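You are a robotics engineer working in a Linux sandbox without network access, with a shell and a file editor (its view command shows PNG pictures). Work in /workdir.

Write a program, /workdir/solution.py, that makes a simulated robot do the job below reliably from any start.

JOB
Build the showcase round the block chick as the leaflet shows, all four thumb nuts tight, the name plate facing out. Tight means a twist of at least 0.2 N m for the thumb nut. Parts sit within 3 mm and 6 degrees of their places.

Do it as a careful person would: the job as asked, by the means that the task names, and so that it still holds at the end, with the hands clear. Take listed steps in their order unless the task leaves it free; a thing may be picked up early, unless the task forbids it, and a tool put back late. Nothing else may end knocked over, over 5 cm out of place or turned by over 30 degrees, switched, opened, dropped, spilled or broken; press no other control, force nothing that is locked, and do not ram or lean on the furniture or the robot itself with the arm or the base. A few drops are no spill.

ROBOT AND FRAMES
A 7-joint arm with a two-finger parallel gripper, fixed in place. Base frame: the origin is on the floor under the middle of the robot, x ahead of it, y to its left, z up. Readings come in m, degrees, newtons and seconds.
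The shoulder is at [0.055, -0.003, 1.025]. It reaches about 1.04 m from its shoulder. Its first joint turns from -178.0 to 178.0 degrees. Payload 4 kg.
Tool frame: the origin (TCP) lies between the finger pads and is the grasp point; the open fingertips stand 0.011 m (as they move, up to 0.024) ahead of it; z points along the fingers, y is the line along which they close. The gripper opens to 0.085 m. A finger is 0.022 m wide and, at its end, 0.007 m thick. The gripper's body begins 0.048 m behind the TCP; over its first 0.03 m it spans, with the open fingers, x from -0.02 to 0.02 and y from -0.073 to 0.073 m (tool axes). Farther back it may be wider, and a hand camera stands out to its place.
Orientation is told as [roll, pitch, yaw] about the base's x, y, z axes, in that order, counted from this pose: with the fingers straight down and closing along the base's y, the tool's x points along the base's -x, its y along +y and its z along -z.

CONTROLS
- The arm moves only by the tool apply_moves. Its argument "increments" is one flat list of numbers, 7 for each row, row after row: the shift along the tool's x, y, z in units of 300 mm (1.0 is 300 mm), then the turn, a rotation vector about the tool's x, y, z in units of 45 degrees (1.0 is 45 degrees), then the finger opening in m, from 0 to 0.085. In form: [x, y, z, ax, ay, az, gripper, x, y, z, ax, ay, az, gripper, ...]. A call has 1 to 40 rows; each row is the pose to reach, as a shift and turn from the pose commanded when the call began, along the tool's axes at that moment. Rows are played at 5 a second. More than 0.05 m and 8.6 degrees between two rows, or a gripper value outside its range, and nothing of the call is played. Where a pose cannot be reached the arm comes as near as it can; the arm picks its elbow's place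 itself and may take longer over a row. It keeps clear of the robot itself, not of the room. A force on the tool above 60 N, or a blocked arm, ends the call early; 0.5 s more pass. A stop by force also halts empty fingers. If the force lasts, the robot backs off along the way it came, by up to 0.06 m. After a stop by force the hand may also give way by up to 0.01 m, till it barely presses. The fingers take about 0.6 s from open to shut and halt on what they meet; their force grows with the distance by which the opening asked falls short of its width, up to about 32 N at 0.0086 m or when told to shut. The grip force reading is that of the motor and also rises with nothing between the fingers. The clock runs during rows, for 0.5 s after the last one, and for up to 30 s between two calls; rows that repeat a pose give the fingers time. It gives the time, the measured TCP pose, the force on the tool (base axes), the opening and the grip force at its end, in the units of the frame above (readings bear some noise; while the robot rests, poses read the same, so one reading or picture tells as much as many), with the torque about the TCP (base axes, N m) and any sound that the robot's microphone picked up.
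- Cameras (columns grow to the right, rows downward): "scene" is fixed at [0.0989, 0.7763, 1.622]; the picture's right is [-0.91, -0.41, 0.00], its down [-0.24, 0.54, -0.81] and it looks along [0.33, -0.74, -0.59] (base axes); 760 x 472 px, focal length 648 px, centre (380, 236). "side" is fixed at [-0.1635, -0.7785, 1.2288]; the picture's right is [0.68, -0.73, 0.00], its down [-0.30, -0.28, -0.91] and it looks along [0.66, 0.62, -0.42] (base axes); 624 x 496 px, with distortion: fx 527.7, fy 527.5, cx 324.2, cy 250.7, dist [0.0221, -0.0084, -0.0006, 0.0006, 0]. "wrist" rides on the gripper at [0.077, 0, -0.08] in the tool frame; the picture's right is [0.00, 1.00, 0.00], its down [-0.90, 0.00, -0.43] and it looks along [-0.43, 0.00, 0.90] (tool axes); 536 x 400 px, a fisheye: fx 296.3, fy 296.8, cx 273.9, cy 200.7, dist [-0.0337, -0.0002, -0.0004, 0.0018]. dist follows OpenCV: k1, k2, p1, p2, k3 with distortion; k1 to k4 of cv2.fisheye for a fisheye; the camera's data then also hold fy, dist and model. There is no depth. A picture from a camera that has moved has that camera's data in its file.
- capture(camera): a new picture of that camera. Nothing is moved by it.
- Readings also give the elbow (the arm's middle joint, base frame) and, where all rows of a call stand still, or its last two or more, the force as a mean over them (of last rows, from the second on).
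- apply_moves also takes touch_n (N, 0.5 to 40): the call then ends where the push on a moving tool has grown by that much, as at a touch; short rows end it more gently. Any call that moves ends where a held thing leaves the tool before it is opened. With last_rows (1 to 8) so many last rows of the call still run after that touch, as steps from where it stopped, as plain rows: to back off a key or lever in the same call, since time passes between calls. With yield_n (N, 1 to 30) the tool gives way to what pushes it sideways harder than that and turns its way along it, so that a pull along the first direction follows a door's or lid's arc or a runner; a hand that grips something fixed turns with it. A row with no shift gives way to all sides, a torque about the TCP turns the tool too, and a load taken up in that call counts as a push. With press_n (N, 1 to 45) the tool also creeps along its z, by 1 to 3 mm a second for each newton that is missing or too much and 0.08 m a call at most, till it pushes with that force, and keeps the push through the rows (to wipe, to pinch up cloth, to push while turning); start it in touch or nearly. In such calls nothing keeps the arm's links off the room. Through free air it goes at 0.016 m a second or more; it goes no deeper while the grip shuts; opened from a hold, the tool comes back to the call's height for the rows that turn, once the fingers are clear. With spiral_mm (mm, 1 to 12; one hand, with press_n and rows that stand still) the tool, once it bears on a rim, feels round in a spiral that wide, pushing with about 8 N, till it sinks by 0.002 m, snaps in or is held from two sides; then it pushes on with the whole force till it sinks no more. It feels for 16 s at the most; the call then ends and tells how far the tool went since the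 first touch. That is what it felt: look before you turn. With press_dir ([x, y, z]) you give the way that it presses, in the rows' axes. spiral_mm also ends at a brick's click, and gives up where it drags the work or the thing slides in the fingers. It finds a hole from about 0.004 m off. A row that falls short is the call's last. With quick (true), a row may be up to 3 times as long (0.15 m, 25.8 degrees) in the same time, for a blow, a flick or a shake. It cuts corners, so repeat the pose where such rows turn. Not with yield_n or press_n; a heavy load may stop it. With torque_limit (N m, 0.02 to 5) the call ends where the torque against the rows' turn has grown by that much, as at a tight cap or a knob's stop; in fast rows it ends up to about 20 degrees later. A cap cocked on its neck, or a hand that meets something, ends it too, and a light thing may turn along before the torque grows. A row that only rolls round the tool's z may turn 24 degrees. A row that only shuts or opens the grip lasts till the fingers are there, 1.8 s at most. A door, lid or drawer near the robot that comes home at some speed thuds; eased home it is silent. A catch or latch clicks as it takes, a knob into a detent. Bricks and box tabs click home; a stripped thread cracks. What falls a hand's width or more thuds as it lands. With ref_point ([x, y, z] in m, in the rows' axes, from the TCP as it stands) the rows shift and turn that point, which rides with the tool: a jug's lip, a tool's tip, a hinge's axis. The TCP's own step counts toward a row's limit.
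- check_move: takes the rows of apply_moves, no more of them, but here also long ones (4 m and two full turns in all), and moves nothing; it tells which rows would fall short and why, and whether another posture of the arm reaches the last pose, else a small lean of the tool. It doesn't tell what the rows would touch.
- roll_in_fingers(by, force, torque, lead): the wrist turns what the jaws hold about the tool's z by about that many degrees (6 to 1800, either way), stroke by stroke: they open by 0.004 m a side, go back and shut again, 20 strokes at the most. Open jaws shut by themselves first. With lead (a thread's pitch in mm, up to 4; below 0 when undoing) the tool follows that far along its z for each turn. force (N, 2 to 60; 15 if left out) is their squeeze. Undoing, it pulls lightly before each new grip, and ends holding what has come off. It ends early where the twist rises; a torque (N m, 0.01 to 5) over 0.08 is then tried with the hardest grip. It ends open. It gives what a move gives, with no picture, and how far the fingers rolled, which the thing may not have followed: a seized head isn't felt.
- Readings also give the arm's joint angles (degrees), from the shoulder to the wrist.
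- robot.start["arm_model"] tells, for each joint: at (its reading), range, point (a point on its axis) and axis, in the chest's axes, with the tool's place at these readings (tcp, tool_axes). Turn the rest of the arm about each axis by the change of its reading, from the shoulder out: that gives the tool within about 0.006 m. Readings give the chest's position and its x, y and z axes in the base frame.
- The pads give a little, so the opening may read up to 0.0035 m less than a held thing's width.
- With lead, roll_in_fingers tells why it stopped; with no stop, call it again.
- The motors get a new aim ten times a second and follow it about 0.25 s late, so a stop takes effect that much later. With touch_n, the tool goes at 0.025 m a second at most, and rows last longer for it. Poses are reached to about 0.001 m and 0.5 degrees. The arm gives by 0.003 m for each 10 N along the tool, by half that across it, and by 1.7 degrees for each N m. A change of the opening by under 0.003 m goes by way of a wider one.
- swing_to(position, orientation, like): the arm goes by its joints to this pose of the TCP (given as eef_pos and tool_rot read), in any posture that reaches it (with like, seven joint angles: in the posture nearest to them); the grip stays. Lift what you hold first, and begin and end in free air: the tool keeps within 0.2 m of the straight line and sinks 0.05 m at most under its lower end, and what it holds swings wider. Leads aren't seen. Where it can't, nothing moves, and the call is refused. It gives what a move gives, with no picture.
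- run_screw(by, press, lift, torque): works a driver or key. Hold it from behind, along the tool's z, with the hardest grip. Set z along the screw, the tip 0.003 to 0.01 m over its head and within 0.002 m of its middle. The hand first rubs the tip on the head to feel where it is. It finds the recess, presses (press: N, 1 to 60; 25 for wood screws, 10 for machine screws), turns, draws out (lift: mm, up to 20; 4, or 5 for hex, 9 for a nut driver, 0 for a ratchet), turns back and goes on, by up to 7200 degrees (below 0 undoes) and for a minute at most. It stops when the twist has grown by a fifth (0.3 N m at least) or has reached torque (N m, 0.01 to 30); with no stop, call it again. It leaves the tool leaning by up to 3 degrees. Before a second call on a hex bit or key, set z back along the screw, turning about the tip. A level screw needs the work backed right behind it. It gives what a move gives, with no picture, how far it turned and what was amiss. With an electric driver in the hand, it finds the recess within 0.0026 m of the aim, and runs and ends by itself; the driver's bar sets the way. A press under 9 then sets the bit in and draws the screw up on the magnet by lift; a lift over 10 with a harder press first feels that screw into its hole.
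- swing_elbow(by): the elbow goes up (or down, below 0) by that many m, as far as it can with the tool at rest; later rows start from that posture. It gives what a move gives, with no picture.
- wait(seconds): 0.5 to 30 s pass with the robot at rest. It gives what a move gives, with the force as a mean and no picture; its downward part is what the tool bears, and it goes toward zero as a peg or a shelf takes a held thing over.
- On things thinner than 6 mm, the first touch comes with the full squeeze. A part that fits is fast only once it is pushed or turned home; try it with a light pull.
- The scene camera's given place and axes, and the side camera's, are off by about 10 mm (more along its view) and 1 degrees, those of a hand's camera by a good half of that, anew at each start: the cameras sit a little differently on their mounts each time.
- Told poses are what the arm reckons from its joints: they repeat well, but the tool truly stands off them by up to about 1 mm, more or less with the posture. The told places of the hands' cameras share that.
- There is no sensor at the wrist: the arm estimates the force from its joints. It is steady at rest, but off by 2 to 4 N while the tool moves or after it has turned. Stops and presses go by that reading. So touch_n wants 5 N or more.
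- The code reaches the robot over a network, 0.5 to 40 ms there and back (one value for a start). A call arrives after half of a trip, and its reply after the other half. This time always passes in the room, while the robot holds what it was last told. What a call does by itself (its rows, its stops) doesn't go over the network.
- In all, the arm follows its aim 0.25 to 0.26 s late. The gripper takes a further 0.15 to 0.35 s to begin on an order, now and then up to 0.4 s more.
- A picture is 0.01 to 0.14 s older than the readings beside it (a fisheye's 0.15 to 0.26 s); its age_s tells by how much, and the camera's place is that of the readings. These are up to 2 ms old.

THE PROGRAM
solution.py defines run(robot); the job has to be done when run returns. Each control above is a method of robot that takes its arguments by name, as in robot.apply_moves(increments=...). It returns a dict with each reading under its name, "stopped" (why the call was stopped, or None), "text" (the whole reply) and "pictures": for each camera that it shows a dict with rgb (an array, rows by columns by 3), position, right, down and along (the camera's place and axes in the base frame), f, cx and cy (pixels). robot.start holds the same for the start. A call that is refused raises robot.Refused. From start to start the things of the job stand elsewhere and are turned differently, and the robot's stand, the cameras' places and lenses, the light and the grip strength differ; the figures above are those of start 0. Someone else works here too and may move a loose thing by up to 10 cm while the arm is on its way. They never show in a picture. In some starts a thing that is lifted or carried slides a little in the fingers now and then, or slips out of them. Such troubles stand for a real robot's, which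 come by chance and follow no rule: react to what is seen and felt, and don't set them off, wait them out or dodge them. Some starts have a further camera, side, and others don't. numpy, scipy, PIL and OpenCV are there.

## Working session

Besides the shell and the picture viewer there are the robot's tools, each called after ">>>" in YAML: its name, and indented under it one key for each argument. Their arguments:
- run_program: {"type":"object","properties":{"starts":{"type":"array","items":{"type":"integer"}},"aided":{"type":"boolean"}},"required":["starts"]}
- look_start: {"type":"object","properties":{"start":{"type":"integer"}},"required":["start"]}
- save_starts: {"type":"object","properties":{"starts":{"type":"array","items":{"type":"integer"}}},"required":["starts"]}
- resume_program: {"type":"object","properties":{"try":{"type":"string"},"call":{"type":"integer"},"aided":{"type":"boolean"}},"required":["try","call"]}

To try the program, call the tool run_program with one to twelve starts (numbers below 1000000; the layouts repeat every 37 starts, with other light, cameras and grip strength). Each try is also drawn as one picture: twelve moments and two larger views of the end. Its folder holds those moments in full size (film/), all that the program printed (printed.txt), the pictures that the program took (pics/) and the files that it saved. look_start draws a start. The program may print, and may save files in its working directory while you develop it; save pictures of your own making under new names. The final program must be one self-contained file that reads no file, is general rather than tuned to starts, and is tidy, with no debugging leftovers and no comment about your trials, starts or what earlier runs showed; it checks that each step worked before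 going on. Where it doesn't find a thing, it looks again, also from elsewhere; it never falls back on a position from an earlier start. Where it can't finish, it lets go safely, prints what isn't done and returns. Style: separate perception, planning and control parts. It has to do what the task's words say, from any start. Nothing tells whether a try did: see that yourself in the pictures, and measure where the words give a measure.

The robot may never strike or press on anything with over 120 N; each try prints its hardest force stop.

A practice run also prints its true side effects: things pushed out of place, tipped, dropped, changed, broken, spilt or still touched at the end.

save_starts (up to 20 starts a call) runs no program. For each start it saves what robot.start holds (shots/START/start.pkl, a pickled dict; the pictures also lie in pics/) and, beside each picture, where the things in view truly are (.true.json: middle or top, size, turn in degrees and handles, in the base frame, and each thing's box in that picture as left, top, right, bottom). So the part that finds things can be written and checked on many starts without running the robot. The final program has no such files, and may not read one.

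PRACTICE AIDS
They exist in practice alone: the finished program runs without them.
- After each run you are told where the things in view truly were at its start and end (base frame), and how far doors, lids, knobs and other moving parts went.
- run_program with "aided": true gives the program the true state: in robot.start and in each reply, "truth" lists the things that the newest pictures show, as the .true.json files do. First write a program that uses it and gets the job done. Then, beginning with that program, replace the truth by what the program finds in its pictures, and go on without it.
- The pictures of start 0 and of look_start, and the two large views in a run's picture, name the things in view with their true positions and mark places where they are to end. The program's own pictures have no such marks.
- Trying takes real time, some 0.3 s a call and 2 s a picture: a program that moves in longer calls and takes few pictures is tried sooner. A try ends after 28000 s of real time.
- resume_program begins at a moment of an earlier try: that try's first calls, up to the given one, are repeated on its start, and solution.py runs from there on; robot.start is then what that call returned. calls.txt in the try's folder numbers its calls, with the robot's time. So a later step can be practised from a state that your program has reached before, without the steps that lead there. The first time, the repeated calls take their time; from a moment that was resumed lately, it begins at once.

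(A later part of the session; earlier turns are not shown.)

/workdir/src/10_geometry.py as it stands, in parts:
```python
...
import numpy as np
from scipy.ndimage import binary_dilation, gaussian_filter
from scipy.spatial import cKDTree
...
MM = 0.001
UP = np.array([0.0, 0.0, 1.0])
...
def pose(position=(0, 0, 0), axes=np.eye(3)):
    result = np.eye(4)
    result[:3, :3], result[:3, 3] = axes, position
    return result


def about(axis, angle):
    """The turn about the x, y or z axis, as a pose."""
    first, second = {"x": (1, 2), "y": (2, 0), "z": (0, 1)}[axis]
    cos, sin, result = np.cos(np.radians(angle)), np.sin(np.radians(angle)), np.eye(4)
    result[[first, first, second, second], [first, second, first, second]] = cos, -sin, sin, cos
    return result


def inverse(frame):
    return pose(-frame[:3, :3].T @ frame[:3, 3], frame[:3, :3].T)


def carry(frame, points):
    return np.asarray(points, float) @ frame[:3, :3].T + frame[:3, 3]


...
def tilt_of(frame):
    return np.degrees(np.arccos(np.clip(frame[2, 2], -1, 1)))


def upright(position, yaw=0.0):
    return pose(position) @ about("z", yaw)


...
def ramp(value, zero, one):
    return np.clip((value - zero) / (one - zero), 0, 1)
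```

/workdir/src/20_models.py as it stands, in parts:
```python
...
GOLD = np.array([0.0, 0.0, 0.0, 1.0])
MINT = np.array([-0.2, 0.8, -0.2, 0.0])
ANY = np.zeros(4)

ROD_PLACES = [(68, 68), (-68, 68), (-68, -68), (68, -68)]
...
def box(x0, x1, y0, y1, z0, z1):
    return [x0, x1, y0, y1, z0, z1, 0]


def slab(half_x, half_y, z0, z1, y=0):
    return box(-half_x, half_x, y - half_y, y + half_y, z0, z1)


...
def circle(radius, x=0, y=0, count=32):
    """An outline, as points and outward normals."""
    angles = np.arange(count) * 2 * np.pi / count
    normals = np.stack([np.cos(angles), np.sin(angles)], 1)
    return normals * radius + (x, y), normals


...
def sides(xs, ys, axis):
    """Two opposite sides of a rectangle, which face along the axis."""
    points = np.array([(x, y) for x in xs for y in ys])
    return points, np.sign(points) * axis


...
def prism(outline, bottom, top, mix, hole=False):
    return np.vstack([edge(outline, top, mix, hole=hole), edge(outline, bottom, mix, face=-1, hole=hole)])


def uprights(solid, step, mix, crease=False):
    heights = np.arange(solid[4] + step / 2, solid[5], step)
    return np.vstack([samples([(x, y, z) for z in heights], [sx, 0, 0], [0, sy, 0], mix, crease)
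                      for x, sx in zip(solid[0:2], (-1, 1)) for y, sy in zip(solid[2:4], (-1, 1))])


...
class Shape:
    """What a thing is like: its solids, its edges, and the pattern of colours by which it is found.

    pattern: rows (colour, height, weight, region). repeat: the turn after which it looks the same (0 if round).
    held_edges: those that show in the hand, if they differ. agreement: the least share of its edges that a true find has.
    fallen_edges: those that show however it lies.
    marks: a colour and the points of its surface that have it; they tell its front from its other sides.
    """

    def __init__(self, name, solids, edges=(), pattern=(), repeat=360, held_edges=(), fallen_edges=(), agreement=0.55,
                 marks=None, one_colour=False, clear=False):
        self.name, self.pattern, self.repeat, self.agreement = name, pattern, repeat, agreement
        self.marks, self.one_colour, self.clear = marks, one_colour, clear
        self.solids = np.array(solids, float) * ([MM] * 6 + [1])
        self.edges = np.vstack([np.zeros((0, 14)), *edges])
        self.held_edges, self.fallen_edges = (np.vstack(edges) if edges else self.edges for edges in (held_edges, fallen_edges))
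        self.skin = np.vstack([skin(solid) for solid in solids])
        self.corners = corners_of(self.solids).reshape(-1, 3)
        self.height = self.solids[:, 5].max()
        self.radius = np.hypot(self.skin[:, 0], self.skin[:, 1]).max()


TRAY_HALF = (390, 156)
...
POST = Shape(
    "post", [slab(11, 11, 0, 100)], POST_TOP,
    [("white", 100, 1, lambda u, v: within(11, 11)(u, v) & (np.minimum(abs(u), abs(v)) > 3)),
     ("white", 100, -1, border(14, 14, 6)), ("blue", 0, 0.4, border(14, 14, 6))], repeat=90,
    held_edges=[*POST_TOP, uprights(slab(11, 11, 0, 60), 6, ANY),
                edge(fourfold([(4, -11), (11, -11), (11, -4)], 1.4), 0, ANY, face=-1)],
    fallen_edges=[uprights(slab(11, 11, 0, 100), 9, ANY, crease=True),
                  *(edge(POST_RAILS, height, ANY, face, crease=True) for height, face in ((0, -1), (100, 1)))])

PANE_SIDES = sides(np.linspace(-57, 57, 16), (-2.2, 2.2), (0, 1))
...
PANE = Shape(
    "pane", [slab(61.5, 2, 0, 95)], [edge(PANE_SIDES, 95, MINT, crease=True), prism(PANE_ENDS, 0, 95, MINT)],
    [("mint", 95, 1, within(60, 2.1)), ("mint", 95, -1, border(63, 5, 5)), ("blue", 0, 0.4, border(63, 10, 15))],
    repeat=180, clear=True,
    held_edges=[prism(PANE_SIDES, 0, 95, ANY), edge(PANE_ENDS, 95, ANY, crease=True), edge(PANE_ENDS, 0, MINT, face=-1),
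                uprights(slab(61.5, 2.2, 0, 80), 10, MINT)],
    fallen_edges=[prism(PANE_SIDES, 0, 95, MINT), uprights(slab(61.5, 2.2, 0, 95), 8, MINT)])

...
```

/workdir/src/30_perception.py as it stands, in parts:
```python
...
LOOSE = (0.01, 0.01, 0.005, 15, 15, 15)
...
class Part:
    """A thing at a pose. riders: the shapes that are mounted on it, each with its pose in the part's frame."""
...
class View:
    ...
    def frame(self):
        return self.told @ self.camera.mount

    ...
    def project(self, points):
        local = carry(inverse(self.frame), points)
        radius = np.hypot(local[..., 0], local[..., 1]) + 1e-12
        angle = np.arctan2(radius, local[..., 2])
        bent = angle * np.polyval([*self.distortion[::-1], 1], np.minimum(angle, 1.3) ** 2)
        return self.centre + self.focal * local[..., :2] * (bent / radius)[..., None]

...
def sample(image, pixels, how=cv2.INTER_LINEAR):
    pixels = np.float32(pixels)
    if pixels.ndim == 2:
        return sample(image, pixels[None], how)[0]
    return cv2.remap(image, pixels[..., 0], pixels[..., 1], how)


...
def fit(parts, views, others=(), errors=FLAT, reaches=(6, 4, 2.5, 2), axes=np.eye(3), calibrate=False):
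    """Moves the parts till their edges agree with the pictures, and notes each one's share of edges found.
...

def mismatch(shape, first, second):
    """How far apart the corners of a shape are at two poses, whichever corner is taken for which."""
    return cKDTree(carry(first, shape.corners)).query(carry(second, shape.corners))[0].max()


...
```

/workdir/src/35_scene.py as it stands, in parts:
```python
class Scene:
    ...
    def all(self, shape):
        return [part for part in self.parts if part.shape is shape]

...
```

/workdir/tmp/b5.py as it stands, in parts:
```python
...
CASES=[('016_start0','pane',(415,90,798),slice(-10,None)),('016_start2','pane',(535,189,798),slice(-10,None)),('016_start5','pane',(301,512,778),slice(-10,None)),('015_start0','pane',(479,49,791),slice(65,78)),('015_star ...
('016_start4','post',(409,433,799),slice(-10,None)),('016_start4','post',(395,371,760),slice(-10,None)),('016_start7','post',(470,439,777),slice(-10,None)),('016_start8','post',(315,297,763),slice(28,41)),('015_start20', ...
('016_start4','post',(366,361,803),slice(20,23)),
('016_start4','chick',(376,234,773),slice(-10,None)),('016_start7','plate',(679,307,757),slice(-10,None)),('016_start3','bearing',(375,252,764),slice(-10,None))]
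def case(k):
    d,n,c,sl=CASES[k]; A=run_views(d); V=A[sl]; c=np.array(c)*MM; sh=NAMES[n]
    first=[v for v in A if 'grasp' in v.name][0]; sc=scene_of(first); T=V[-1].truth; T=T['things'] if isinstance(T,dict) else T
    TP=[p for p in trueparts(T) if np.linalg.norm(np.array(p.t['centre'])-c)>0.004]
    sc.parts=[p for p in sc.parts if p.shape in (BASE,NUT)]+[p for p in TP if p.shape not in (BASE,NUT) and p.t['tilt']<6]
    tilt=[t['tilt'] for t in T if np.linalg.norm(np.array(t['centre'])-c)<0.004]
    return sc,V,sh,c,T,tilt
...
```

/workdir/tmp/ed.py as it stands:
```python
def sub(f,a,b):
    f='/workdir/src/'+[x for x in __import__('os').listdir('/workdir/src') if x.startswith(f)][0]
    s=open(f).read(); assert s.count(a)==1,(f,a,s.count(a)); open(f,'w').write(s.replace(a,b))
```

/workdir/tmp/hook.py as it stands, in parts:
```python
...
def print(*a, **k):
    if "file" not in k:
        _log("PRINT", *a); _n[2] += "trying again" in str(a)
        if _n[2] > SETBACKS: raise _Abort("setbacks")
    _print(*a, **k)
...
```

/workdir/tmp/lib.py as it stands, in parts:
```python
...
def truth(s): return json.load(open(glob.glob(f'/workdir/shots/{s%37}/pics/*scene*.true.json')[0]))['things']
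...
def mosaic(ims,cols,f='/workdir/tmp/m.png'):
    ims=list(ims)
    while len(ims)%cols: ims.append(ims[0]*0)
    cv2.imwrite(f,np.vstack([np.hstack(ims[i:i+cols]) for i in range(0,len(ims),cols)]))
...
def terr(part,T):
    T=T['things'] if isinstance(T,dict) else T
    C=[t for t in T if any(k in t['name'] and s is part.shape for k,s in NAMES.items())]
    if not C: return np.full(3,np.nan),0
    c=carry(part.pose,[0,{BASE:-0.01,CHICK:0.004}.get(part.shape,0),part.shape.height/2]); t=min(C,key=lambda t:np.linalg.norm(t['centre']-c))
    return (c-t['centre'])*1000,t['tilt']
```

View /workdir/tmp/m.png

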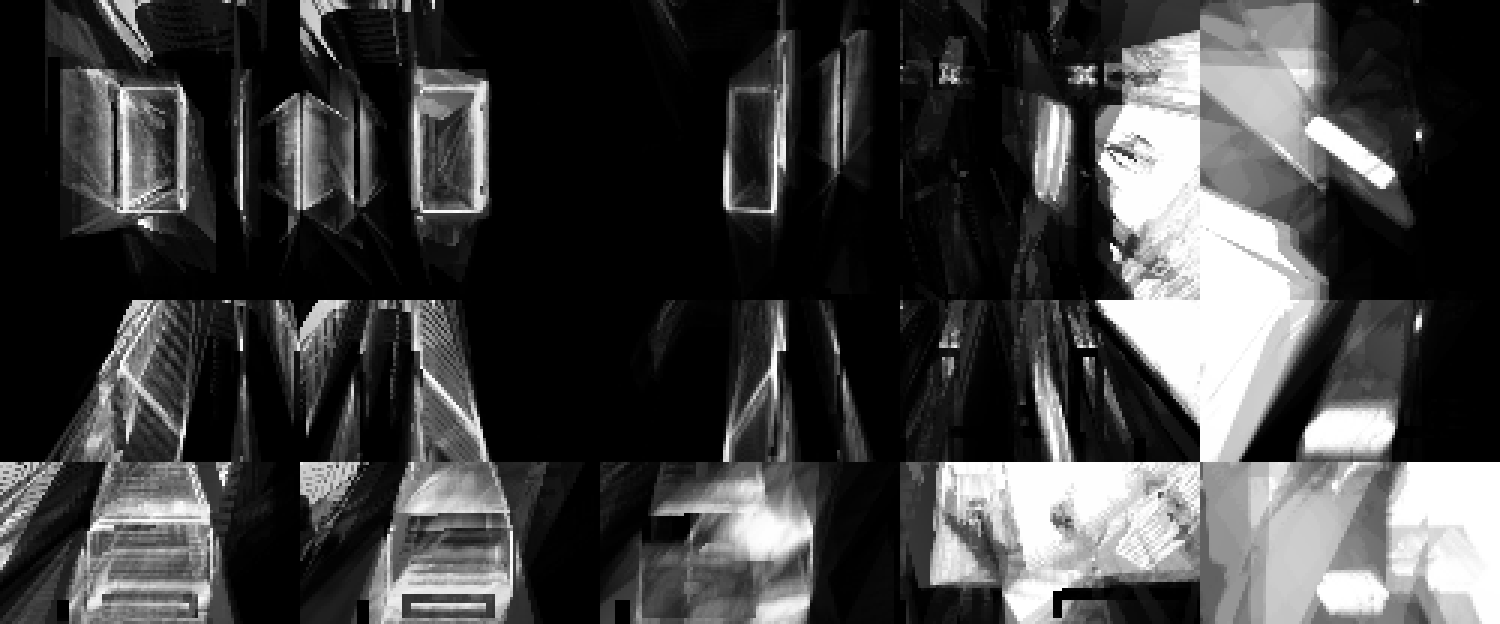

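```bash
cd /workdir && cat > tmp/vol.py <<'EOF'
class Volume:
    """The space over the tray: how well the pictures agree that each cell is in a narrow patch of a colour."""

    CELL = 0.003

    def __init__(self, views, tray, shape, known):
        colour, width = shape.sign
        axes = [np.arange(-half - 70, half + 70, self.CELL / MM) for half in TRAY_HALF] + [np.arange(-12, 140, self.CELL / MM)]
        self.origin = tray @ pose([axis[0] * MM for axis in axes])
        cells = carry(tray, np.stack(np.meshgrid(*axes, indexing="ij"), -1) * MM).astype(np.float32)
        total, weight = 0, WPRIOR
        for view in views:
            patches, unexplained = cv2.morphologyEx(view.colour(colour), cv2.MORPH_TOPHAT, np.ones((width, width))), view.free.copy()
            for thing in known:
                if thing.shape is shape:
                    for pixel in view.project(carry(thing.pose, thing.shape.fallen_edges[:, :3])):
                        cv2.circle(unexplained, tuple(int(c) for c in pixel), 8, 0, -1)
            pixels = view.project(cells).reshape(len(cells), -1, 2)
            share = sample(unexplained, pixels).reshape(cells.shape[:3]) * 0.1 / np.sum((cells - view.frame[:3, 3]) ** 2, -1)
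            total, weight = total + share * sample(patches, pixels).reshape(cells.shape[:3]), weight + share
        self.cell = self.CELL
        self.values = np.float32(total / weight) ** 2

    index = _V.index
    matches = _V.matches
EOF
cat > tmp/b7.py <<'EOF'
import sys; a=sys.argv[1:]; sys.argv=sys.argv[:1]
exec(open('tmp/b5.py').read())
_V=Volume; WPRIOR=0.7
exec(open('tmp/vol.py').read())
PANE.sign=('green',11); POST.sign=('white',45)
ims=[]
for k in map(int,a[0].split(',')):
    sc,V,sh,c,T,tilt=case(k); t0=time.time()
    for p in sc.all(sh):
        if sh is PANE: fit([p],V,sc.things,(.002,.003,.0005,1,1,2),(6,4,2.5,2))
    vol=Volume(V,sc.tray.pose,sh,sc.things); t1=time.time()
    M=vol.matches(sh,5,np.random.default_rng(0)); t2=time.time()
    print(k,CASES[k][:3],tilt,len(V),f'{t1-t0:.1f} {t2-t1:.1f}')
    for m in M:
        p=Part(sh,m,fallen=True); e0,_=terr(p,T); fit([p],V,sc.things,LOOSE,(8,5,3,2,2)); e,tt=terr(p,T)
        print('    ',np.round(e0),'->',np.round(e,1),f'tilt {min(tilt_of(p.pose),180-tilt_of(p.pose)):.0f}/{tt} q{p.quality:.2f}/{p.edges_seen}')
    im=np.vstack([vol.values.max(2).T,vol.values.max(1)[:,::-1].T])
    ims.append(cv2.resize(np.uint8(np.dstack([im]*3)*255),None,fx=1.7,fy=1.7))
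mosaic(ims,3)
EOF
OMP_NUM_THREADS=1 python3 tmp/b7.py 0,1,2,3,4,5,7,8,9
```

```text
0 ('016_start0', 'pane', (415, 90, 798)) [42] 10 2.7 1.5
     [ 2. -0.  9.] -> [3.  0.3 3.3] tilt 46/42 q0.63/298
     [  8. 201.  92.] -> [  4.9 190.8  92.7] tilt 16/4 q0.18/73
     [1. 9. 4.] -> [2.9 0.4 2.8] tilt 46/42 q0.64/298
     [ -4.  -0. -11.] -> [2.8 0.4 2.6] tilt 46/42 q0.63/298
     [3. 0. 1.] -> [2.9 0.4 2.9] tilt 46/42 q0.63/298
1 ('016_start2', 'pane', (535, 189, 798)) [42] 10 2.5 1.5
     [-23. 196.  53.] -> [-25.9 199.3  48.2] tilt 8/0 q0.25/113
     [  5. 219.  26.] -> [ 10.5 224.1  23.2] tilt 7/0 q0.16/116
     [ 76.   4. -48.] -> [ 75.    1.6 -39.2] tilt 81/42 q0.33/270
     [ 15.  14. -34.] -> [-10.3  19.4 -36.8] tilt 89/42 q0.34/288
     [-9.  3. -4.] -> [-2.2  1.5  4.5] tilt 49/42 q0.59/278
2 ('016_start5', 'pane', (301, 512, 778)) [55] 10 2.3 1.6
     [11. -4.  0.] -> [ 0.3 -0.   2.7] tilt 55/55 q0.95/350
     [ 2. -1.  2.] -> [ 0.3 -0.   2.6] tilt 55/55 q0.95/350
     [23. -8.  2.] -> [12.9 -4.4  2. ] tilt 55/55 q0.53/357
     [ 1. -5. -4.] -> [ 0.4 -0.   2.5] tilt 55/55 q0.95/350
     [-3. -4. -8.] -> [ 0.3 -0.   2.5] tilt 55/55 q0.94/350
3 ('015_start0', 'pane', (479, 49, 791)) [31] 13 3.1 1.5
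     [ 32. -70.   1.] -> [ 25.  -75.7  -6.8] tilt 4/31 q0.25/418
     [ 24. -21.  -1.] -> [26.5 -1.8 -7.5] tilt 8/31 q0.43/446
     [ 29. -30.   5.] -> [ 27.4 -13.9  -6.2] tilt 5/31 q0.44/440
     [ 17. -54.  -4.] -> [ 19.1 -59.5  -5.6] tilt 5/31 q0.29/441
     [ 11. -26.   1.] -> [ 18.6 -23.8  -5.7] tilt 7/31 q0.29/449
4 ('015_start0', 'pane', (479, 49, 791)) [31] 3 0.8 1.5
     [ 0. -2.  0.] -> [1.5 2.1 4.1] tilt 31/31 q0.84/150
     [-106.   72.   26.] -> [-106.8   69.1   30.9] tilt 74/4 q0.10/115
     [-14.  -1.  -4.] -> [-8.7 -0.3 -3.1] tilt 44/31 q0.52/151
     [ 22. -51.  -2.] -> [ 16.7 -62.5  -4.5] tilt 9/31 q0.29/146
     [35. -4.  8.] -> [ -0.2 -24.5   4.9] tilt 16/4 q0.53/103
5 ('016_start4', 'post', (409, 433, 799)) [20] 10 2.3 1.5
     [ 2. -2. -0.] -> [ 0.1 -0.5 -0.6] tilt 89/90 q0.79/341
     [-2.  2.  1.] -> [ 0.  -0.5 -0.6] tilt 89/90 q0.78/341
     [ 1.  1. -4.] -> [ 0.  -0.5 -0.6] tilt 89/90 q0.78/341
     [ 349. -129.   -3.] -> [ 341.3 -137.     1. ] tilt 85/3 q0.36/214
     [-1.  3.  6.] -> [ 0.  -0.5 -0.7] tilt 89/90 q0.79/341
7 ('016_start7', 'post', (470, 439, 777)) [68] 10 2.3 1.6
     [ 4. -2. -3.] -> [ 2.  -1.   2.1] tilt 68/68 q0.76/314
     [ 1.  0. -1.] -> [ 1.9 -1.   2.4] tilt 68/68 q0.81/324
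     [ 0. -3.  2.] -> [ 1.7 -1.2  2.5] tilt 68/68 q0.78/316
     [ 1. -0. -6.] -> [ 1.8 -1.1  2.2] tilt 68/68 q0.76/316
     [3. 0. 2.] -> [ 1.8 -1.1  2.4] tilt 68/68 q0.78/315
8 ('016_start8', 'post', (315, 297, 763)) [86] 13 3.0 1.6
     [-1.  1.  2.] -> [ 0.3 -0.2  0. ] tilt 87/86 q0.81/600
     [ 2. -2. -1.] -> [ 0.4 -0.2 -0. ] tilt 87/86 q0.82/586
     [-2.  2. -6.] -> [ 0.4 -0.2 -0.1] tilt 87/86 q0.81/586
     [ 3. -0.  3.] -> [ 0.4 -0.2 -0. ] tilt 87/86 q0.81/600
     [-3. -6.  2.] -> [ 0.3 -0.2 -0.1] tilt 87/86 q0.81/600
9 ('015_start20', 'post', (435, 171, 760)) [90] 13 3.2 1.8
     [-0. -1. -1.] -> [-0.3 -1.8 -0.5] tilt 90/90 q0.76/606
     [2. 1. 2.] -> [-0.3 -1.8 -0.4] tilt 90/90 q0.75/606
     [-2.  1.  0.] -> [-0.3 -1.8 -0.5] tilt 90/90 q0.75/605
     [-0. -3. -2.] -> [-0.3 -1.8 -0.4] tilt 90/90 q0.75/605
     [-1. -3. -2.] -> [-0.3 -1.8 -0.6] tilt 90/90 q0.76/605
```

View /workdir/tmp/m.png

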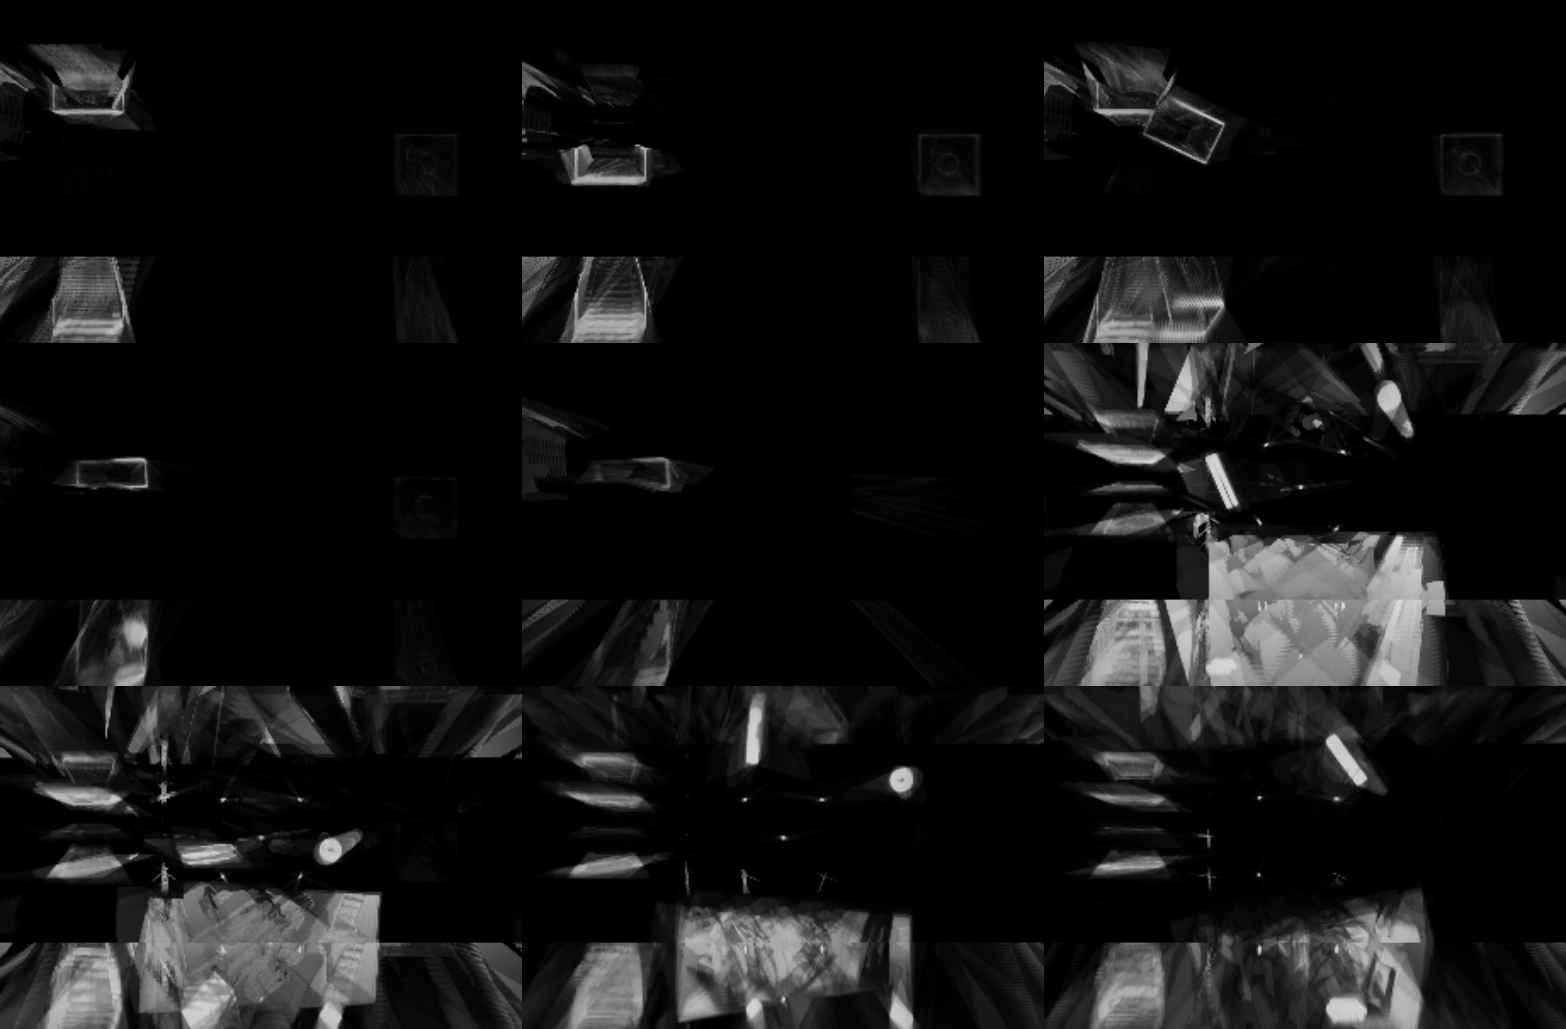

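```bash
cd /workdir && cat > tmp/b8.py <<'EOF'
import sys; a=sys.argv[1:]; sys.argv=sys.argv[:1]
exec(open('tmp/b5.py').read())
GREEN=np.array([-0.6,1.0,-0.3,0])
def make(t=1.5,y=2.2,hx=61.5,h=95,mix=GREEN):
    S=sides(np.linspace(-55,55,10),(-y,y),(0,1))
    E=[prism(S,0,t,mix),prism(S,h-t,h,mix),uprights(box(-hx,-hx+t,-y,y,4,91),11,mix),uprights(box(hx-t,hx,-y,y,4,91),11,mix)]
    return Shape('pane',[slab(61.5,2,0,95)],E,repeat=180,clear=True)
def truepose(t,sc,V,sh):
    best=None
    for s in (1,-1):
        m=upright(t['centre'],t['yaw'])@about('x',s*t['tilt'])@pose([0,0,-0.0475]); p=Part(sh,m); fit([p],V,sc.things,LOOSE,(5,3,2,2))
        if best is None or p.quality>best.quality: best=p
    return best
C=[case(k) for k in (0,1,2,3,4)]
for name,sh in [('t1.5',make()),('t2.5',make(2.5)),('t1.5 mint',make(mix=MINT)),('t2.5 mint',make(2.5,mix=MINT)),('t2 both',make(2,mix=(MINT+GREEN)/1.5))]:
    print(name)
    for sc,V,_,c,T,tilt in C:
        out=[]
        for t in T:
            if 'pane' in t['name']:
                p=truepose(t,sc,V,sh); out.append(f"{np.round((p.middle-t['centre'])*1000,1)} {tilt_of(p.pose):.0f}/{t['tilt']} q{p.quality:.2f}")
        print('   ',' | '.join(out))
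EOF
OMP_NUM_THREADS=1 python3 tmp/b8.py
```

```text
t1.5
    [0.1 1.8 1.1] 4/4 q0.43 | [0.5 0.9 2.3] 42/42 q0.71 | [0.3 1.7 1.6] 1/0 q0.50 | [-0.5  1.1  1.8] 1/0 q0.58
    [-0.8  0.8  3.5] 0/0 q0.51 | [-1.3  0.9 -2.3] 2/0 q0.48 | [-0.8 -1.1  2.7] 5/4 q0.49 | [-1.7  0.8  2.8] 42/42 q0.60
    [ 0.5 -0.8  0.2] 5/4 q0.45 | [ 1.8 -0.2  2.5] 42/42 q0.64 | [ 0.8 -0.1  2.6] 55/55 q0.85 | [ 1.5 -0.4 -0.5] 5/3 q0.57
    [ 0.8 -0.   1.3] 0/0 q0.89 | [1.1 1.3 3.2] 31/31 q0.71 | [ 1.1  3.5 -1.9] 4/4 q0.51 | [ 0.3  1.  -0.4] 1/0 q0.49
    [ 1.  -0.6  0. ] 1/0 q0.86 | [1.  1.9 1.7] 31/31 q0.74 | [ 0.5  3.2 -3.2] 5/4 q0.51 | [ 0.7  2.  -2.3] 1/0 q0.47
t2.5
    [-0.1  1.8  1.3] 5/4 q0.38 | [0.6 0.5 2.5] 43/42 q0.62 | [0.3 1.6 1.6] 1/0 q0.49 | [-0.5  0.9  1.5] 1/0 q0.56
    [-1.1  0.9  3.3] 1/0 q0.47 | [-1.2  0.5 -2.8] 2/0 q0.47 | [-0.8 -1.1  2.9] 5/4 q0.49 | [-1.8  0.6  2.7] 42/42 q0.52
    [ 0.4 -2.1 -1.2] 5/4 q0.39 | [ 1.9 -0.3  2.5] 43/42 q0.50 | [ 0.2 -0.1  3.2] 56/55 q0.75 | [ 1.9 -0.6 -0.7] 5/3 q0.56
    [0.8 0.7 0.8] 0/0 q0.81 | [1.2 1.  3.6] 31/31 q0.70 | [ 1.2  3.6 -2.3] 4/4 q0.51 | [ 0.3  0.6 -0.4] 1/0 q0.50
    [ 1.1 -0.4 -0.7] 1/0 q0.83 | [1.  1.6 1.6] 31/31 q0.72 | [ 0.6  3.  -3.3] 5/4 q0.54 | [ 0.7  1.7 -2.2] 1/0 q0.47
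t1.5 mint
    [3.  4.  7.8] 4/4 q0.63 | [0.7 1.  2.9] 42/42 q0.70 | [0.3 1.1 0.7] 1/0 q0.51 | [-0.5  1.1 -0.2] 2/0 q0.62
    [0.5 2.4 6.2] 2/0 q0.60 | [-1.1  0.6 -3.2] 3/0 q0.60 | [ 1.2 -6.8  2.7] 7/4 q0.51 | [0.  1.5 3.7] 39/42 q0.60
    [1.3 3.6 8.2] 4/4 q0.59 | [2.  0.1 3.2] 42/42 q0.65 | [ 0.7 -0.1  2.7] 55/55 q0.86 | [-1.1 -0.6  6.4] 4/3 q0.62
    [ 0.8 -0.2  1.1] 0/0 q0.91 | [1.2 1.4 4. ] 31/31 q0.73 | [ 1.2  3.  -1. ] 4/4 q0.52 | [-0.4  1.6 -1.3] 3/0 q0.60
    [ 1.1 -0.5 -0.6] 1/0 q0.85 | [0.9 2.  1.6] 31/31 q0.72 | [ 0.5  9.8 -1.2] 5/4 q0.48 | [ 0.   3.1 -4.2] 6/0 q0.60
t2.5 mint
    [2.6 3.5 7. ] 5/4 q0.56 | [1.  0.4 3.9] 43/42 q0.57 | [0.2 1.3 1. ] 1/0 q0.53 | [-0.6  0.6  0.3] 1/0 q0.62
    [0.3 1.8 5.9] 2/0 q0.57 | [-1.1  0.3 -3. ] 3/0 q0.58 | [ 0.3 -4.8  1.9] 7/4 q0.45 | [0.5 0.1 2. ] 40/42 q0.49
    [0.3 2.5 5.3] 5/4 q0.50 | [ 2.2 -0.   3.2] 43/42 q0.52 | [ 0.1 -0.1  3.4] 56/55 q0.75 | [ 0.1 -0.5  3.3] 5/3 q0.62
    [0.9 0.1 0.7] 1/0 q0.83 | [1.3 1.4 4.7] 31/31 q0.68 | [ 1.2  3.  -0.9] 4/4 q0.52 | [-0.4  1.3 -1.6] 4/0 q0.60
    [ 1.2 -0.3 -1.2] 1/0 q0.85 | [1.  1.9 1.2] 31/31 q0.69 | [ 0.5 10.1 -0.5] 5/4 q0.47 | [ 0.1  3.5 -4.9] 5/0 q0.61
t2 both
    [2.1 3.3 5.8] 5/4 q0.58 | [0.8 0.7 3.2] 42/42 q0.69 | [0.3 1.2 1.4] 1/0 q0.53 | [-0.5  0.9  0.2] 1/0 q0.63
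    [-1.2  1.   2.5] 0/0 q0.63 | [-1.2  0.5 -3.3] 3/0 q0.58 | [-0.7 -1.1  2.7] 5/4 q0.52 | [0.4 0.7 0.8] 40/42 q0.55
    [1.4 0.3 3.3] 5/4 q0.58 | [ 2.1 -0.1  3.2] 42/42 q0.61 | [ 0.4 -0.   3.1] 56/55 q0.82 | [ 1.2 -0.4  0.4] 5/3 q0.62
    [-2.2 24.3  1. ] 0/0 q0.59 | [1.2 1.2 4.1] 31/31 q0.75 | [ 1.2  3.2 -1.3] 4/4 q0.56 | [ 0.   0.9 -2.6] 2/0 q0.62
    [ 1.1 -0.5 -0.8] 1/0 q0.84 | [1.  1.7 1.6] 31/31 q0.78 | [ 0.8  4.4 -2.5] 5/4 q0.56 | [ 0.2  0.6 -4.9] 4/0 q0.62
```

```bash
cd /workdir && cat > tmp/e1.py <<'EOF'
exec(open('tmp/ed.py').read())
import re
sub('20','''MINT = np.array([-0.2, 0.8, -0.2, 0.0])
''','''MINT = np.array([-0.2, 0.8, -0.2, 0.0])
GREEN = np.array([-0.6, 1.0, -0.3, 0.0])
''')
sub('20','''    fallen_edges: those that show however it lies.
''','''    fallen_edges: those that show however it lies. patches: its colour then, and how many pixels wide that is at most.
''')
sub('20','''                 marks=None, one_colour=False, clear=False):''','''                 patches=None, marks=None, one_colour=False, clear=False):''')
sub('20','''self.marks, self.one_colour, self.clear = marks, one_colour, clear''','''self.patches, self.marks, self.one_colour, self.clear = patches, marks, one_colour, clear''')
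sub('20','''((0, -1), (100, 1)))])''','''((0, -1), (100, 1)))],
    patches=("white", 45))''')
sub('20','''    fallen_edges=[prism(PANE_SIDES, 0, 95, MINT), uprights(slab(61.5, 2.2, 0, 95), 8, MINT)])''',
'''    fallen_edges=[*(prism(PANE_SIDES, z, z + 1.5, GREEN) for z in (0, 93.5)),
                  *(uprights(box(x, x + 1.5, -2.2, 2.2, 0, 95), 8, GREEN) for x in (-61.5, 60))],
    patches=("green", 11))''')
s=open('src/30_perception.py').read()
a=s.index('class Volume:'); b=s.index('def mismatch')
new='''class Volume:
    """The space over the tray: how well the pictures agree that each cell lies in a patch of a shape's colour.

    What the known parts of that shape account for is left out.
    """

    CELL = 3 * MM

    def __init__(self, views, tray, shape, known):
        colour, width = shape.patches
        axes = [np.arange(low * MM, high * MM, self.CELL) for low, high in (*((-half - 70, half + 70) for half in TRAY_HALF), (-12, 140))]
        self.shape, self.origin = shape, tray @ pose([axis[0] for axis in axes])
        cells = carry(tray, np.stack(np.meshgrid(*axes, indexing="ij"), -1)).reshape(len(axes[0]), -1, 3)
        known = np.vstack([np.zeros((0, 3)), *(carry(part.pose, shape.fallen_edges[:, :3]) for part in known if part.shape is shape)])
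        total, weight = 0, 7
        for view in views:
            patches, free = cv2.morphologyEx(view.colour(colour), cv2.MORPH_TOPHAT, np.ones((width, width))), view.free.copy()
            for pixel in view.project(known).astype(int).tolist():
                cv2.circle(free, pixel, 7, 0, -1)
            pixels = view.project(cells)
            share = sample(free, pixels) / np.sum((cells - view.frame[:3, 3]) ** 2, 2)
            total, weight = total + share * sample(patches, pixels), weight + share
        self.values = np.float32(total / weight).reshape([len(axis) for axis in axes]) ** 2

    def score(self, values, edges, turns, middles):
        """How sharply the colour ends at the edges of the shape's upper faces, at each of the poses."""
        middle, axes = self.shape.height / 2 * UP, turns.as_matrix().transpose(0, 2, 1)
        faces, outwards = np.vstack([edges[:, 3:6], edges[:, 6:9]]), np.vstack([edges[:, 6:9], edges[:, 3:6]])
        contrast = 0
        for sign, offset in ((1, -MM if self.shape.clear else -3 * MM), (-1, 7 * MM)):
            points = (np.tile(edges[:, :3], (2, 1)) - middle + offset * outwards) @ axes + middles[:, None]
            cells = np.moveaxis(np.int32(points / self.CELL + 0.5), -1, 0)
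            contrast = contrast + sign * values.flat[np.ravel_multi_index(cells, values.shape, "clip")]
        weights = ramp(axes[..., 2] @ faces.T, 0.2, 0.8)
        lowest = np.min(axes[..., 2] @ (self.shape.corners - middle).T, 1) + middles[:, 2]
        return np.sum(weights * contrast, 1) / np.sqrt(weights.sum(1) + 1) * ramp(lowest, -0.01, 0) * ramp(lowest, 0.07, 0.04)

    def matches(self, count, random):
        """The poses that score best, by a random search that goes on from the best of each round."""
        shape, trials = self.shape, 30000
        edges, middle = random.permutation(shape.fallen_edges)[:64], shape.height / 2 * UP
        blurred = gaussian_filter(self.values, 1.2)
        odds = np.maximum(blurred - gaussian_filter(self.values, 4), 0).ravel().astype(float) ** 2 + 1e-12
        cells = np.unravel_index(random.choice(odds.size, trials, p=odds / odds.sum()), blurred.shape)
        turns = Rotation.from_quat(random.normal(size=(trials, 4)))
        middles = np.transpose(cells) * self.CELL - turns.apply(random.choice(edges[:, :3], trials) - middle)
        for values, kept, stride in ((blurred, 3000, 10), (blurred, 1000, 5), (self.values, 300, 2.5)):
            scores = self.score(values, edges, turns, middles)
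            best = np.argsort(-scores)[:kept]
            turns, middles, scores = turns[best], middles[best], scores[best]
            for _ in range(25):
                steps = random.normal(size=(kept, 6)) * stride * random.random((kept, 1))
                tried = Rotation.from_rotvec(1.5 * steps[:, 3:], degrees=True) * turns, middles + steps[:, :3] * MM
                gain = np.maximum(self.score(values, edges, *tried) - scores, 0)
                turns[gain > 0], middles[gain > 0], scores = tried[0][gain > 0], tried[1][gain > 0], scores + gain
        found = []
        for k in np.argsort(-scores):
            place = self.origin @ pose(middles[k], turns[k].as_matrix()) @ pose(-middle)
            if len(found) < count and all(mismatch(shape, place, other) > 10 * MM for other in found):
                found.append(place)
        return found


'''
open('src/30_perception.py','w').write(s[:a]+new+s[b:])
sub('10','from scipy.ndimage import binary_dilation, gaussian_filter','from scipy.ndimage import gaussian_filter')
EOF
python3 tmp/e1.py; cat > tmp/b7.py <<'EOF'
import sys; a=sys.argv[1:]; sys.argv=sys.argv[:1]
exec(open('tmp/b5.py').read())
for k in map(int,a[0].split(',')):
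    sc,V,sh,c,T,tilt=case(k); t0=time.time()
    for p in sc.all(sh):
        if sh is PANE: fit([p],V,sc.things,(.002,.003,.0005,1,1,2),(6,4,2.5,2))
    vol=Volume(V,sc.tray.pose,sh,sc.things); t1=time.time()
    M=vol.matches(5,np.random.default_rng(0)); t2=time.time()
    print(k,CASES[k][:3],tilt,len(V),f'{t1-t0:.1f} {t2-t1:.1f}')
    for m in M:
        p=Part(sh,m,fallen=True); e0=(p.middle-c)*1000; fit([p],V,sc.things,LOOSE,(8,5,3,2,2)); e=(p.middle-c)*1000
        print('    ',np.round(e0),'->',np.round(e,1),f'tilt {min(tilt_of(p.pose),180-tilt_of(p.pose)):.0f} q{p.quality:.2f}/{p.edges_seen}')
EOF
OMP_NUM_THREADS=1 python3 tmp/b7.py 0,1,2,3,4,7,10,11,12
```

```text
0 ('016_start0', 'pane', (415, 90, 798)) [42] 10 2.3 1.5
     [ 2. -6.  6.] -> [0.5 0.9 2.4] tilt 41 q0.74/598
     [-2.  0. -2.] -> [0.5 0.9 2.2] tilt 42 q0.73/597
     [-1. 12. -0.] -> [0.5 0.9 2.2] tilt 42 q0.73/598
     [ -9.  -3. -15.] -> [-4.8 -0.8  4.1] tilt 54 q0.44/586
     [-15. -11.   1.] -> [ -8.3 -12.9   9.3] tilt 89 q0.43/569
1 ('016_start2', 'pane', (535, 189, 798)) [42] 10 2.5 1.6
     [-7.  0.  4.] -> [-4.7  0.8  7.2] tilt 44 q0.61/561
     [28. 21.  9.] -> [23.4 40.8 11.7] tilt 9 q0.28/466
     [59.  5. -3.] -> [56.   7.9 -3.6] tilt 31 q0.31/513
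     [35. -9. 22.] -> [36.7  2.4 22.1] tilt 12 q0.33/518
     [26. 11. 18.] -> [22.5 29.5 15.5] tilt 9 q0.31/482
2 ('016_start5', 'pane', (301, 512, 778)) [55] 10 2.3 1.6
     [1. 1. 3.] -> [ 0.8 -0.   2.6] tilt 55 q0.85/702
     [3. 0. 7.] -> [ 0.8 -0.   2.7] tilt 55 q0.85/702
     [ 44. -17.   0.] -> [ 50.5 -17.5   1.9] tilt 56 q0.32/732
     [-19.   5.   0.] -> [ 0.7 -0.   2.6] tilt 55 q0.85/702
     [-42.  15.   0.] -> [-50.1  17.8   1.9] tilt 56 q0.35/627
3 ('015_start0', 'pane', (479, 49, 791)) [31] 13 3.1 1.6
     [4. 2. 3.] -> [1.1 1.3 3.3] tilt 31 q0.71/974
     [-20.  -0.   4.] -> [-19.2  32.4   4. ] tilt 4 q0.32/815
     [ 4. -2.  9.] -> [1.1 1.3 3.5] tilt 31 q0.71/976
     [-15. -77.  12.] -> [-19.1 -81.1  19. ] tilt 60 q0.09/1096
     [-1. -1.  0.] -> [1.1 1.3 3.3] tilt 31 q0.70/975
4 ('015_start0', 'pane', (479, 49, 791)) [31] 3 0.8 1.8
     [-14.   3.   1.] -> [-14.8  35.6   3.7] tilt 10 q0.39/245
     [-23.  -6.   8.] -> [-24.4  12.   -0.9] tilt 6 q0.38/282
     [-15. -17.  18.] -> [-17.2 -16.3   9.5] tilt 17 q0.33/266
     [-35. -52.   7.] -> [-30.6 -50.2   4.7] tilt 6 q0.23/312
     [-50. -46.   1.] -> [-51.8 -47.5  -0.3] tilt 34 q0.21/333
7 ('016_start7', 'post', (470, 439, 777)) [68] 10 2.6 2.1
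     [ 2. -2.  0.] -> [ 0.4 -0.7  5.5] tilt 63 q0.79/292
     [0. 1. 4.] -> [ 2.  -1.   2.4] tilt 68 q0.79/310
     [-4.  0.  4.] -> [-0.1 -0.3  8. ] tilt 60 q0.74/282
     [ 2.  1. -5.] -> [ 2.  -1.   2.1] tilt 68 q0.79/324
     [-1. -1.  5.] -> [ 2.  -1.   2.4] tilt 68 q0.77/324
10 ('015_start20', 'post', (435, 171, 760)) [90] 3 0.8 1.6
     [1. 0. 0.] -> [-0.7 -9.5 -5.4] tilt 88 q0.76/104
     [-0. -3. -4.] -> [ -1.6 -10.5  -6.9] tilt 86 q0.75/101
     [ 2. -4. -1.] -> [ -2.5 -12.1  -9.5] tilt 84 q0.75/101
     [ 1. -1. -0.] -> [-0.7 -8.5 -3.8] tilt 88 q0.76/103
     [4. 5. 9.] -> [ -2.  -11.   -7.6] tilt 85 q0.77/101
11 ('016_start1', 'post', (458, 369, 799)) [0] 10 2.3 1.8
     [357.  55.   3.] -> [365.3  58.    3.8] tilt 52 q0.56/208
     [ 13. -12.   3.] -> [ 11.4 -10.3  -0.6] tilt 18 q0.57/245
     [374.  67.   0.] -> [367.9  60.8  -0.3] tilt 87 q0.43/211
     [354.  53.   6.] -> [355.6  53.2  11.4] tilt 56 q0.34/143
     [391.  37. -23.] -> [396.9  39.4 -31.4] tilt 57 q0.42/223
12 ('016_start4', 'post', (366, 361, 803)) [32] 3 0.7 1.8
     [31. 31. 24.] -> [28.1 30.3 19.1] tilt 9 q0.37/137
     [25. 27. -4.] -> [26.2 25.2 -0.8] tilt 17 q0.44/94
     [15. 35.  1.] -> [12.7 33.1 -4.3] tilt 30 q0.39/89
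     [12. 38.  4.] -> [ 8.2 34.   0.1] tilt 33 q0.42/101
     [18. 29. -0.] -> [17.2 29.4 -5.9] tilt 20 q0.38/81
```

```bash
cd /workdir && cat > tmp/e1.py <<'EOF'
exec(open('tmp/ed.py').read())
sub('30','''        known = np.vstack([np.zeros((0, 3)), *(carry(part.pose, shape.fallen_edges[:, :3]) for part in known if part.shape is shape)])
''','''        known = np.vstack([carry(part.pose, part.shape.fallen_edges[:, :3]) for part in known])
''')
sub('30','''    What the known parts of that shape account for is left out.''','''    What the known parts account for is left out.''')
sub('30','weights = ramp(axes[..., 2] @ faces.T, 0.2, 0.8)','weights = ramp(axes[..., 2] @ faces.T, W0, W1)')
EOF
python3 tmp/e1.py; cat > tmp/b7.py <<'EOF'
import sys; a=sys.argv[1:]; sys.argv=sys.argv[:1]
exec(open('tmp/b5.py').read())
for k in map(int,a[0].split(',')):
    sc,V,sh,c,T,tilt=case(k); t0=time.time()
    for p in sc.all(sh):
        if sh is PANE: fit([p],V,sc.things,(.002,.003,.0005,1,1,2),(6,4,2.5,2))
    known=[m for p in sc.parts for m in p.members]
    for t in T:
        if sh.name in t['name'] and t['tilt']>6 and np.linalg.norm(t['centre']-c)>0.004 and sh is POST:
            p=Part(sh,Volume(V,sc.tray.pose,sh,known).matches(1,np.random.default_rng(0))[0]) if (globals().update(W0=.2,W1=.8) or 1) else 0
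            if np.linalg.norm(p.middle-c)>0.02: known.append(p)
    vol=Volume(V,sc.tray.pose,sh,known); t1=time.time()
    print(k,CASES[k][:3],tilt,len(V))
    for W0,W1 in ((0.2,0.8),(-0.4,0.8),(-0.6,0.3)):
      out=[]
      for m in vol.matches(4,np.random.default_rng(0)):
        p=Part(sh,m,fallen=True); e0=(p.middle-c)*1000; fit([p],V,sc.things,LOOSE,(8,5,3,2,2)); e=(p.middle-c)*1000
        out.append(f'{np.linalg.norm(e0):.0f}->{np.linalg.norm(e):.1f} t{min(tilt_of(p.pose),180-tilt_of(p.pose)):.0f} q{p.quality:.2f}/{p.edges_seen}')
      print('   ',W0,W1,' | '.join(out))
EOF
OMP_NUM_THREADS=1 python3 tmp/b7.py 0,1,3,4,5 > tmp/o1 & OMP_NUM_THREADS=1 python3 tmp/b7.py 7,8,9,11,12 > tmp/o2; wait; cat tmp/o1 tmp/o2
```

```text
0 ('016_start0', 'pane', (415, 90, 798)) [42] 10
    0.2 0.8 7->2.5 t41 q0.73/598 | 4->2.5 t42 q0.73/598 | 9->2.4 t42 q0.73/598 | 16->2.6 t41 q0.71/598
    -0.4 0.8 2->2.5 t42 q0.73/598 | 14->2.4 t42 q0.73/598 | 11->2.6 t41 q0.73/598 | 9->2.5 t41 q0.73/598
    -0.6 0.3 3->2.5 t41 q0.73/598 | 8->2.4 t42 q0.73/598 | 10->2.5 t42 q0.73/597 | 8->9.7 t53 q0.47/580
1 ('016_start2', 'pane', (535, 189, 798)) [42] 10
    0.2 0.8 24->42.2 t22 q0.29/444 | 49->46.7 t19 q0.31/525 | 62->62.1 t47 q0.30/495 | 29->26.8 t8 q0.35/520
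    -0.4 0.8 5->3.5 t42 q0.59/562 | 20->14.8 t60 q0.32/559 | 26->7.1 t44 q0.60/562 | 8->8.8 t44 q0.61/560
    -0.6 0.3 8->8.1 t44 q0.61/561 | 33->29.8 t69 q0.27/575 | 49->47.3 t19 q0.29/516 | 27->17.3 t84 q0.39/564
3 ('015_start0', 'pane', (479, 49, 791)) [31] 13
    0.2 0.8 24->15.6 t52 q0.28/996 | 6->11.0 t33 q0.43/958 | 18->10.2 t36 q0.49/969 | 13->4.0 t31 q0.71/976
    -0.4 0.8 12->11.5 t33 q0.42/957 | 20->7.2 t38 q0.40/978 | 68->66.2 t54 q0.25/945 | 70->65.3 t72 q0.11/831
    -0.6 0.3 3->3.8 t31 q0.71/976 | 6->3.6 t31 q0.70/975 | 70->66.3 t74 q0.10/815 | 68->65.2 t73 q0.12/780
4 ('015_start0', 'pane', (479, 49, 791)) [31] 3
    0.2 0.8 25->24.2 t52 q0.28/317 | 37->46.3 t21 q0.24/294 | 26->27.8 t6 q0.39/282 | 52->18.0 t14 q0.34/295
    -0.4 0.8 18->19.4 t85 q0.45/310 | 11->3.3 t31 q0.74/301 | 25->21.6 t85 q0.43/309 | 26->21.5 t83 q0.35/310
    -0.6 0.3 5->2.7 t31 q0.73/301 | 26->24.0 t85 q0.44/308 | 13->17.3 t86 q0.44/310 | 15->3.7 t31 q0.74/301
5 ('016_start4', 'post', (409, 433, 799)) [20] 10
    0.2 0.8 403->404.6 t86 q0.37/209 | 376->373.5 t29 q0.47/102 | 375->366.4 t34 q0.35/154 | 381->381.1 t35 q0.58/90
    -0.4 0.8 378->351.5 t54 q0.33/135 | 380->382.7 t44 q0.60/82 | 379->355.6 t55 q0.35/121 | 377->376.1 t45 q0.60/80
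    -0.6 0.3 378->375.5 t39 q0.59/73 | 379->341.5 t73 q0.33/140 | 380->374.6 t45 q0.44/94 | 379->376.4 t45 q0.38/84
7 ('016_start7', 'post', (470, 439, 777)) [68] 10
    0.2 0.8 5->3.2 t68 q0.77/324 | 8->6.5 t53 q0.66/267 | 0->3.2 t68 q0.78/316 | 6->3.1 t68 q0.80/311
    -0.4 0.8 1->3.2 t68 q0.80/325 | 8->9.6 t58 q0.69/267 | 322->318.1 t88 q0.37/210 | 7->5.7 t62 q0.78/292
    -0.6 0.3 9->5.6 t62 q0.79/290 | 14->11.8 t44 q0.42/296 | 8->6.3 t52 q0.68/279 | 2->3.2 t68 q0.79/325
8 ('016_start8', 'post', (315, 297, 763)) [86] 13
    0.2 0.8 1->0.4 t87 q0.82/600 | 3->0.4 t87 q0.81/600 | 7->0.4 t87 q0.81/600 | 5->0.4 t87 q0.82/600
    -0.4 0.8 2->0.4 t87 q0.83/601 | 3->0.4 t87 q0.81/600 | 7->0.5 t87 q0.81/587 | 5->0.4 t87 q0.82/602
    -0.6 0.3 425->425.5 t86 q0.44/346 | 2->0.5 t87 q0.81/586 | 3->0.4 t87 q0.82/600 | 5->0.4 t87 q0.81/600
9 ('015_start20', 'post', (435, 171, 760)) [90] 13
    0.2 0.8 1->1.9 t90 q0.75/605 | 3->1.8 t90 q0.75/606 | 1->1.9 t90 q0.75/605 | 4->1.8 t90 q0.75/606
    -0.4 0.8 2->1.9 t90 q0.75/606 | 1->1.9 t90 q0.75/605 | 5->1.9 t90 q0.74/605 | 5->1.8 t90 q0.75/606
    -0.6 0.3 1->1.8 t90 q0.75/605 | 7->1.8 t90 q0.75/606 | 7->1.8 t90 q0.75/605 | 4->1.8 t90 q0.76/605
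11 ('016_start1', 'post', (458, 369, 799)) [0] 10
    0.2 0.8 370->367.1 t86 q0.40/216 | 4->0.6 t1 q0.81/321 | 373->373.7 t63 q0.38/200 | 345->343.5 t39 q0.45/103
    -0.4 0.8 350->348.7 t41 q0.50/128 | 346->348.7 t40 q0.48/130 | 355->352.2 t34 q0.50/105 | 349->343.1 t37 q0.48/97
    -0.6 0.3 352->356.3 t42 q0.49/97 | 348->343.3 t39 q0.45/93 | 357->353.2 t34 q0.50/107 | 356->352.5 t34 q0.52/105
12 ('016_start4', 'post', (366, 361, 803)) [32] 3
    0.2 0.8 15->13.2 t19 q0.59/95 | 32->28.6 t4 q0.53/96 | 26->31.6 t17 q0.44/79 | 29->28.9 t2 q0.43/124
    -0.4 0.8 39->37.5 t20 q0.31/126 | 37->40.7 t29 q0.37/118 | 28->28.2 t40 q0.37/131 | 17->15.9 t43 q0.35/118
    -0.6 0.3 230->223.1 t25 q0.42/81 | 225->223.9 t26 q0.44/81 | 30->22.8 t37 q0.39/127 | 39->41.6 t29 q0.33/119
```

```bash
cd /workdir && cat > tmp/b9.py <<'EOF'
exec(open('tmp/lib.py').read())
import collections
R=collections.defaultdict(list)
for s in range(37):
    T=truth(s); tr=[t for t in T if 'tray' in t['name']]
    panes=[t for t in T if 'pane' in t['name']]; lid=[t for t in T if 'lid' in t['name']]
    if not tr or not panes: continue
    fr=upright(tr[0]['centre'],tr[0]['yaw'])
    if fr[:2,1]@fr[:2,3]<0: fr=fr@about('z',180)
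    for t in T:
        if not any(k in t['name'] for k in ('nut','post','bearing','turntable','chick','plate','base','lid')):
            R[t['name']].append([*carry(inverse(fr),t['centre'])*1000,*np.array(t['size'])*1000])
for n,v in R.items():
    v=np.array(v); print(n,len(v),'min',v.min(0).round(),'max',v.max(0).round())
EOF
python3 tmp/b9.py; ls shots/0/pics
```

```text
000_scene.json
000_scene.png
000_scene.true.json
000_side.json
000_side.png
000_side.true.json
000_wrist.json
000_wrist.png
000_wrist.true.json
```

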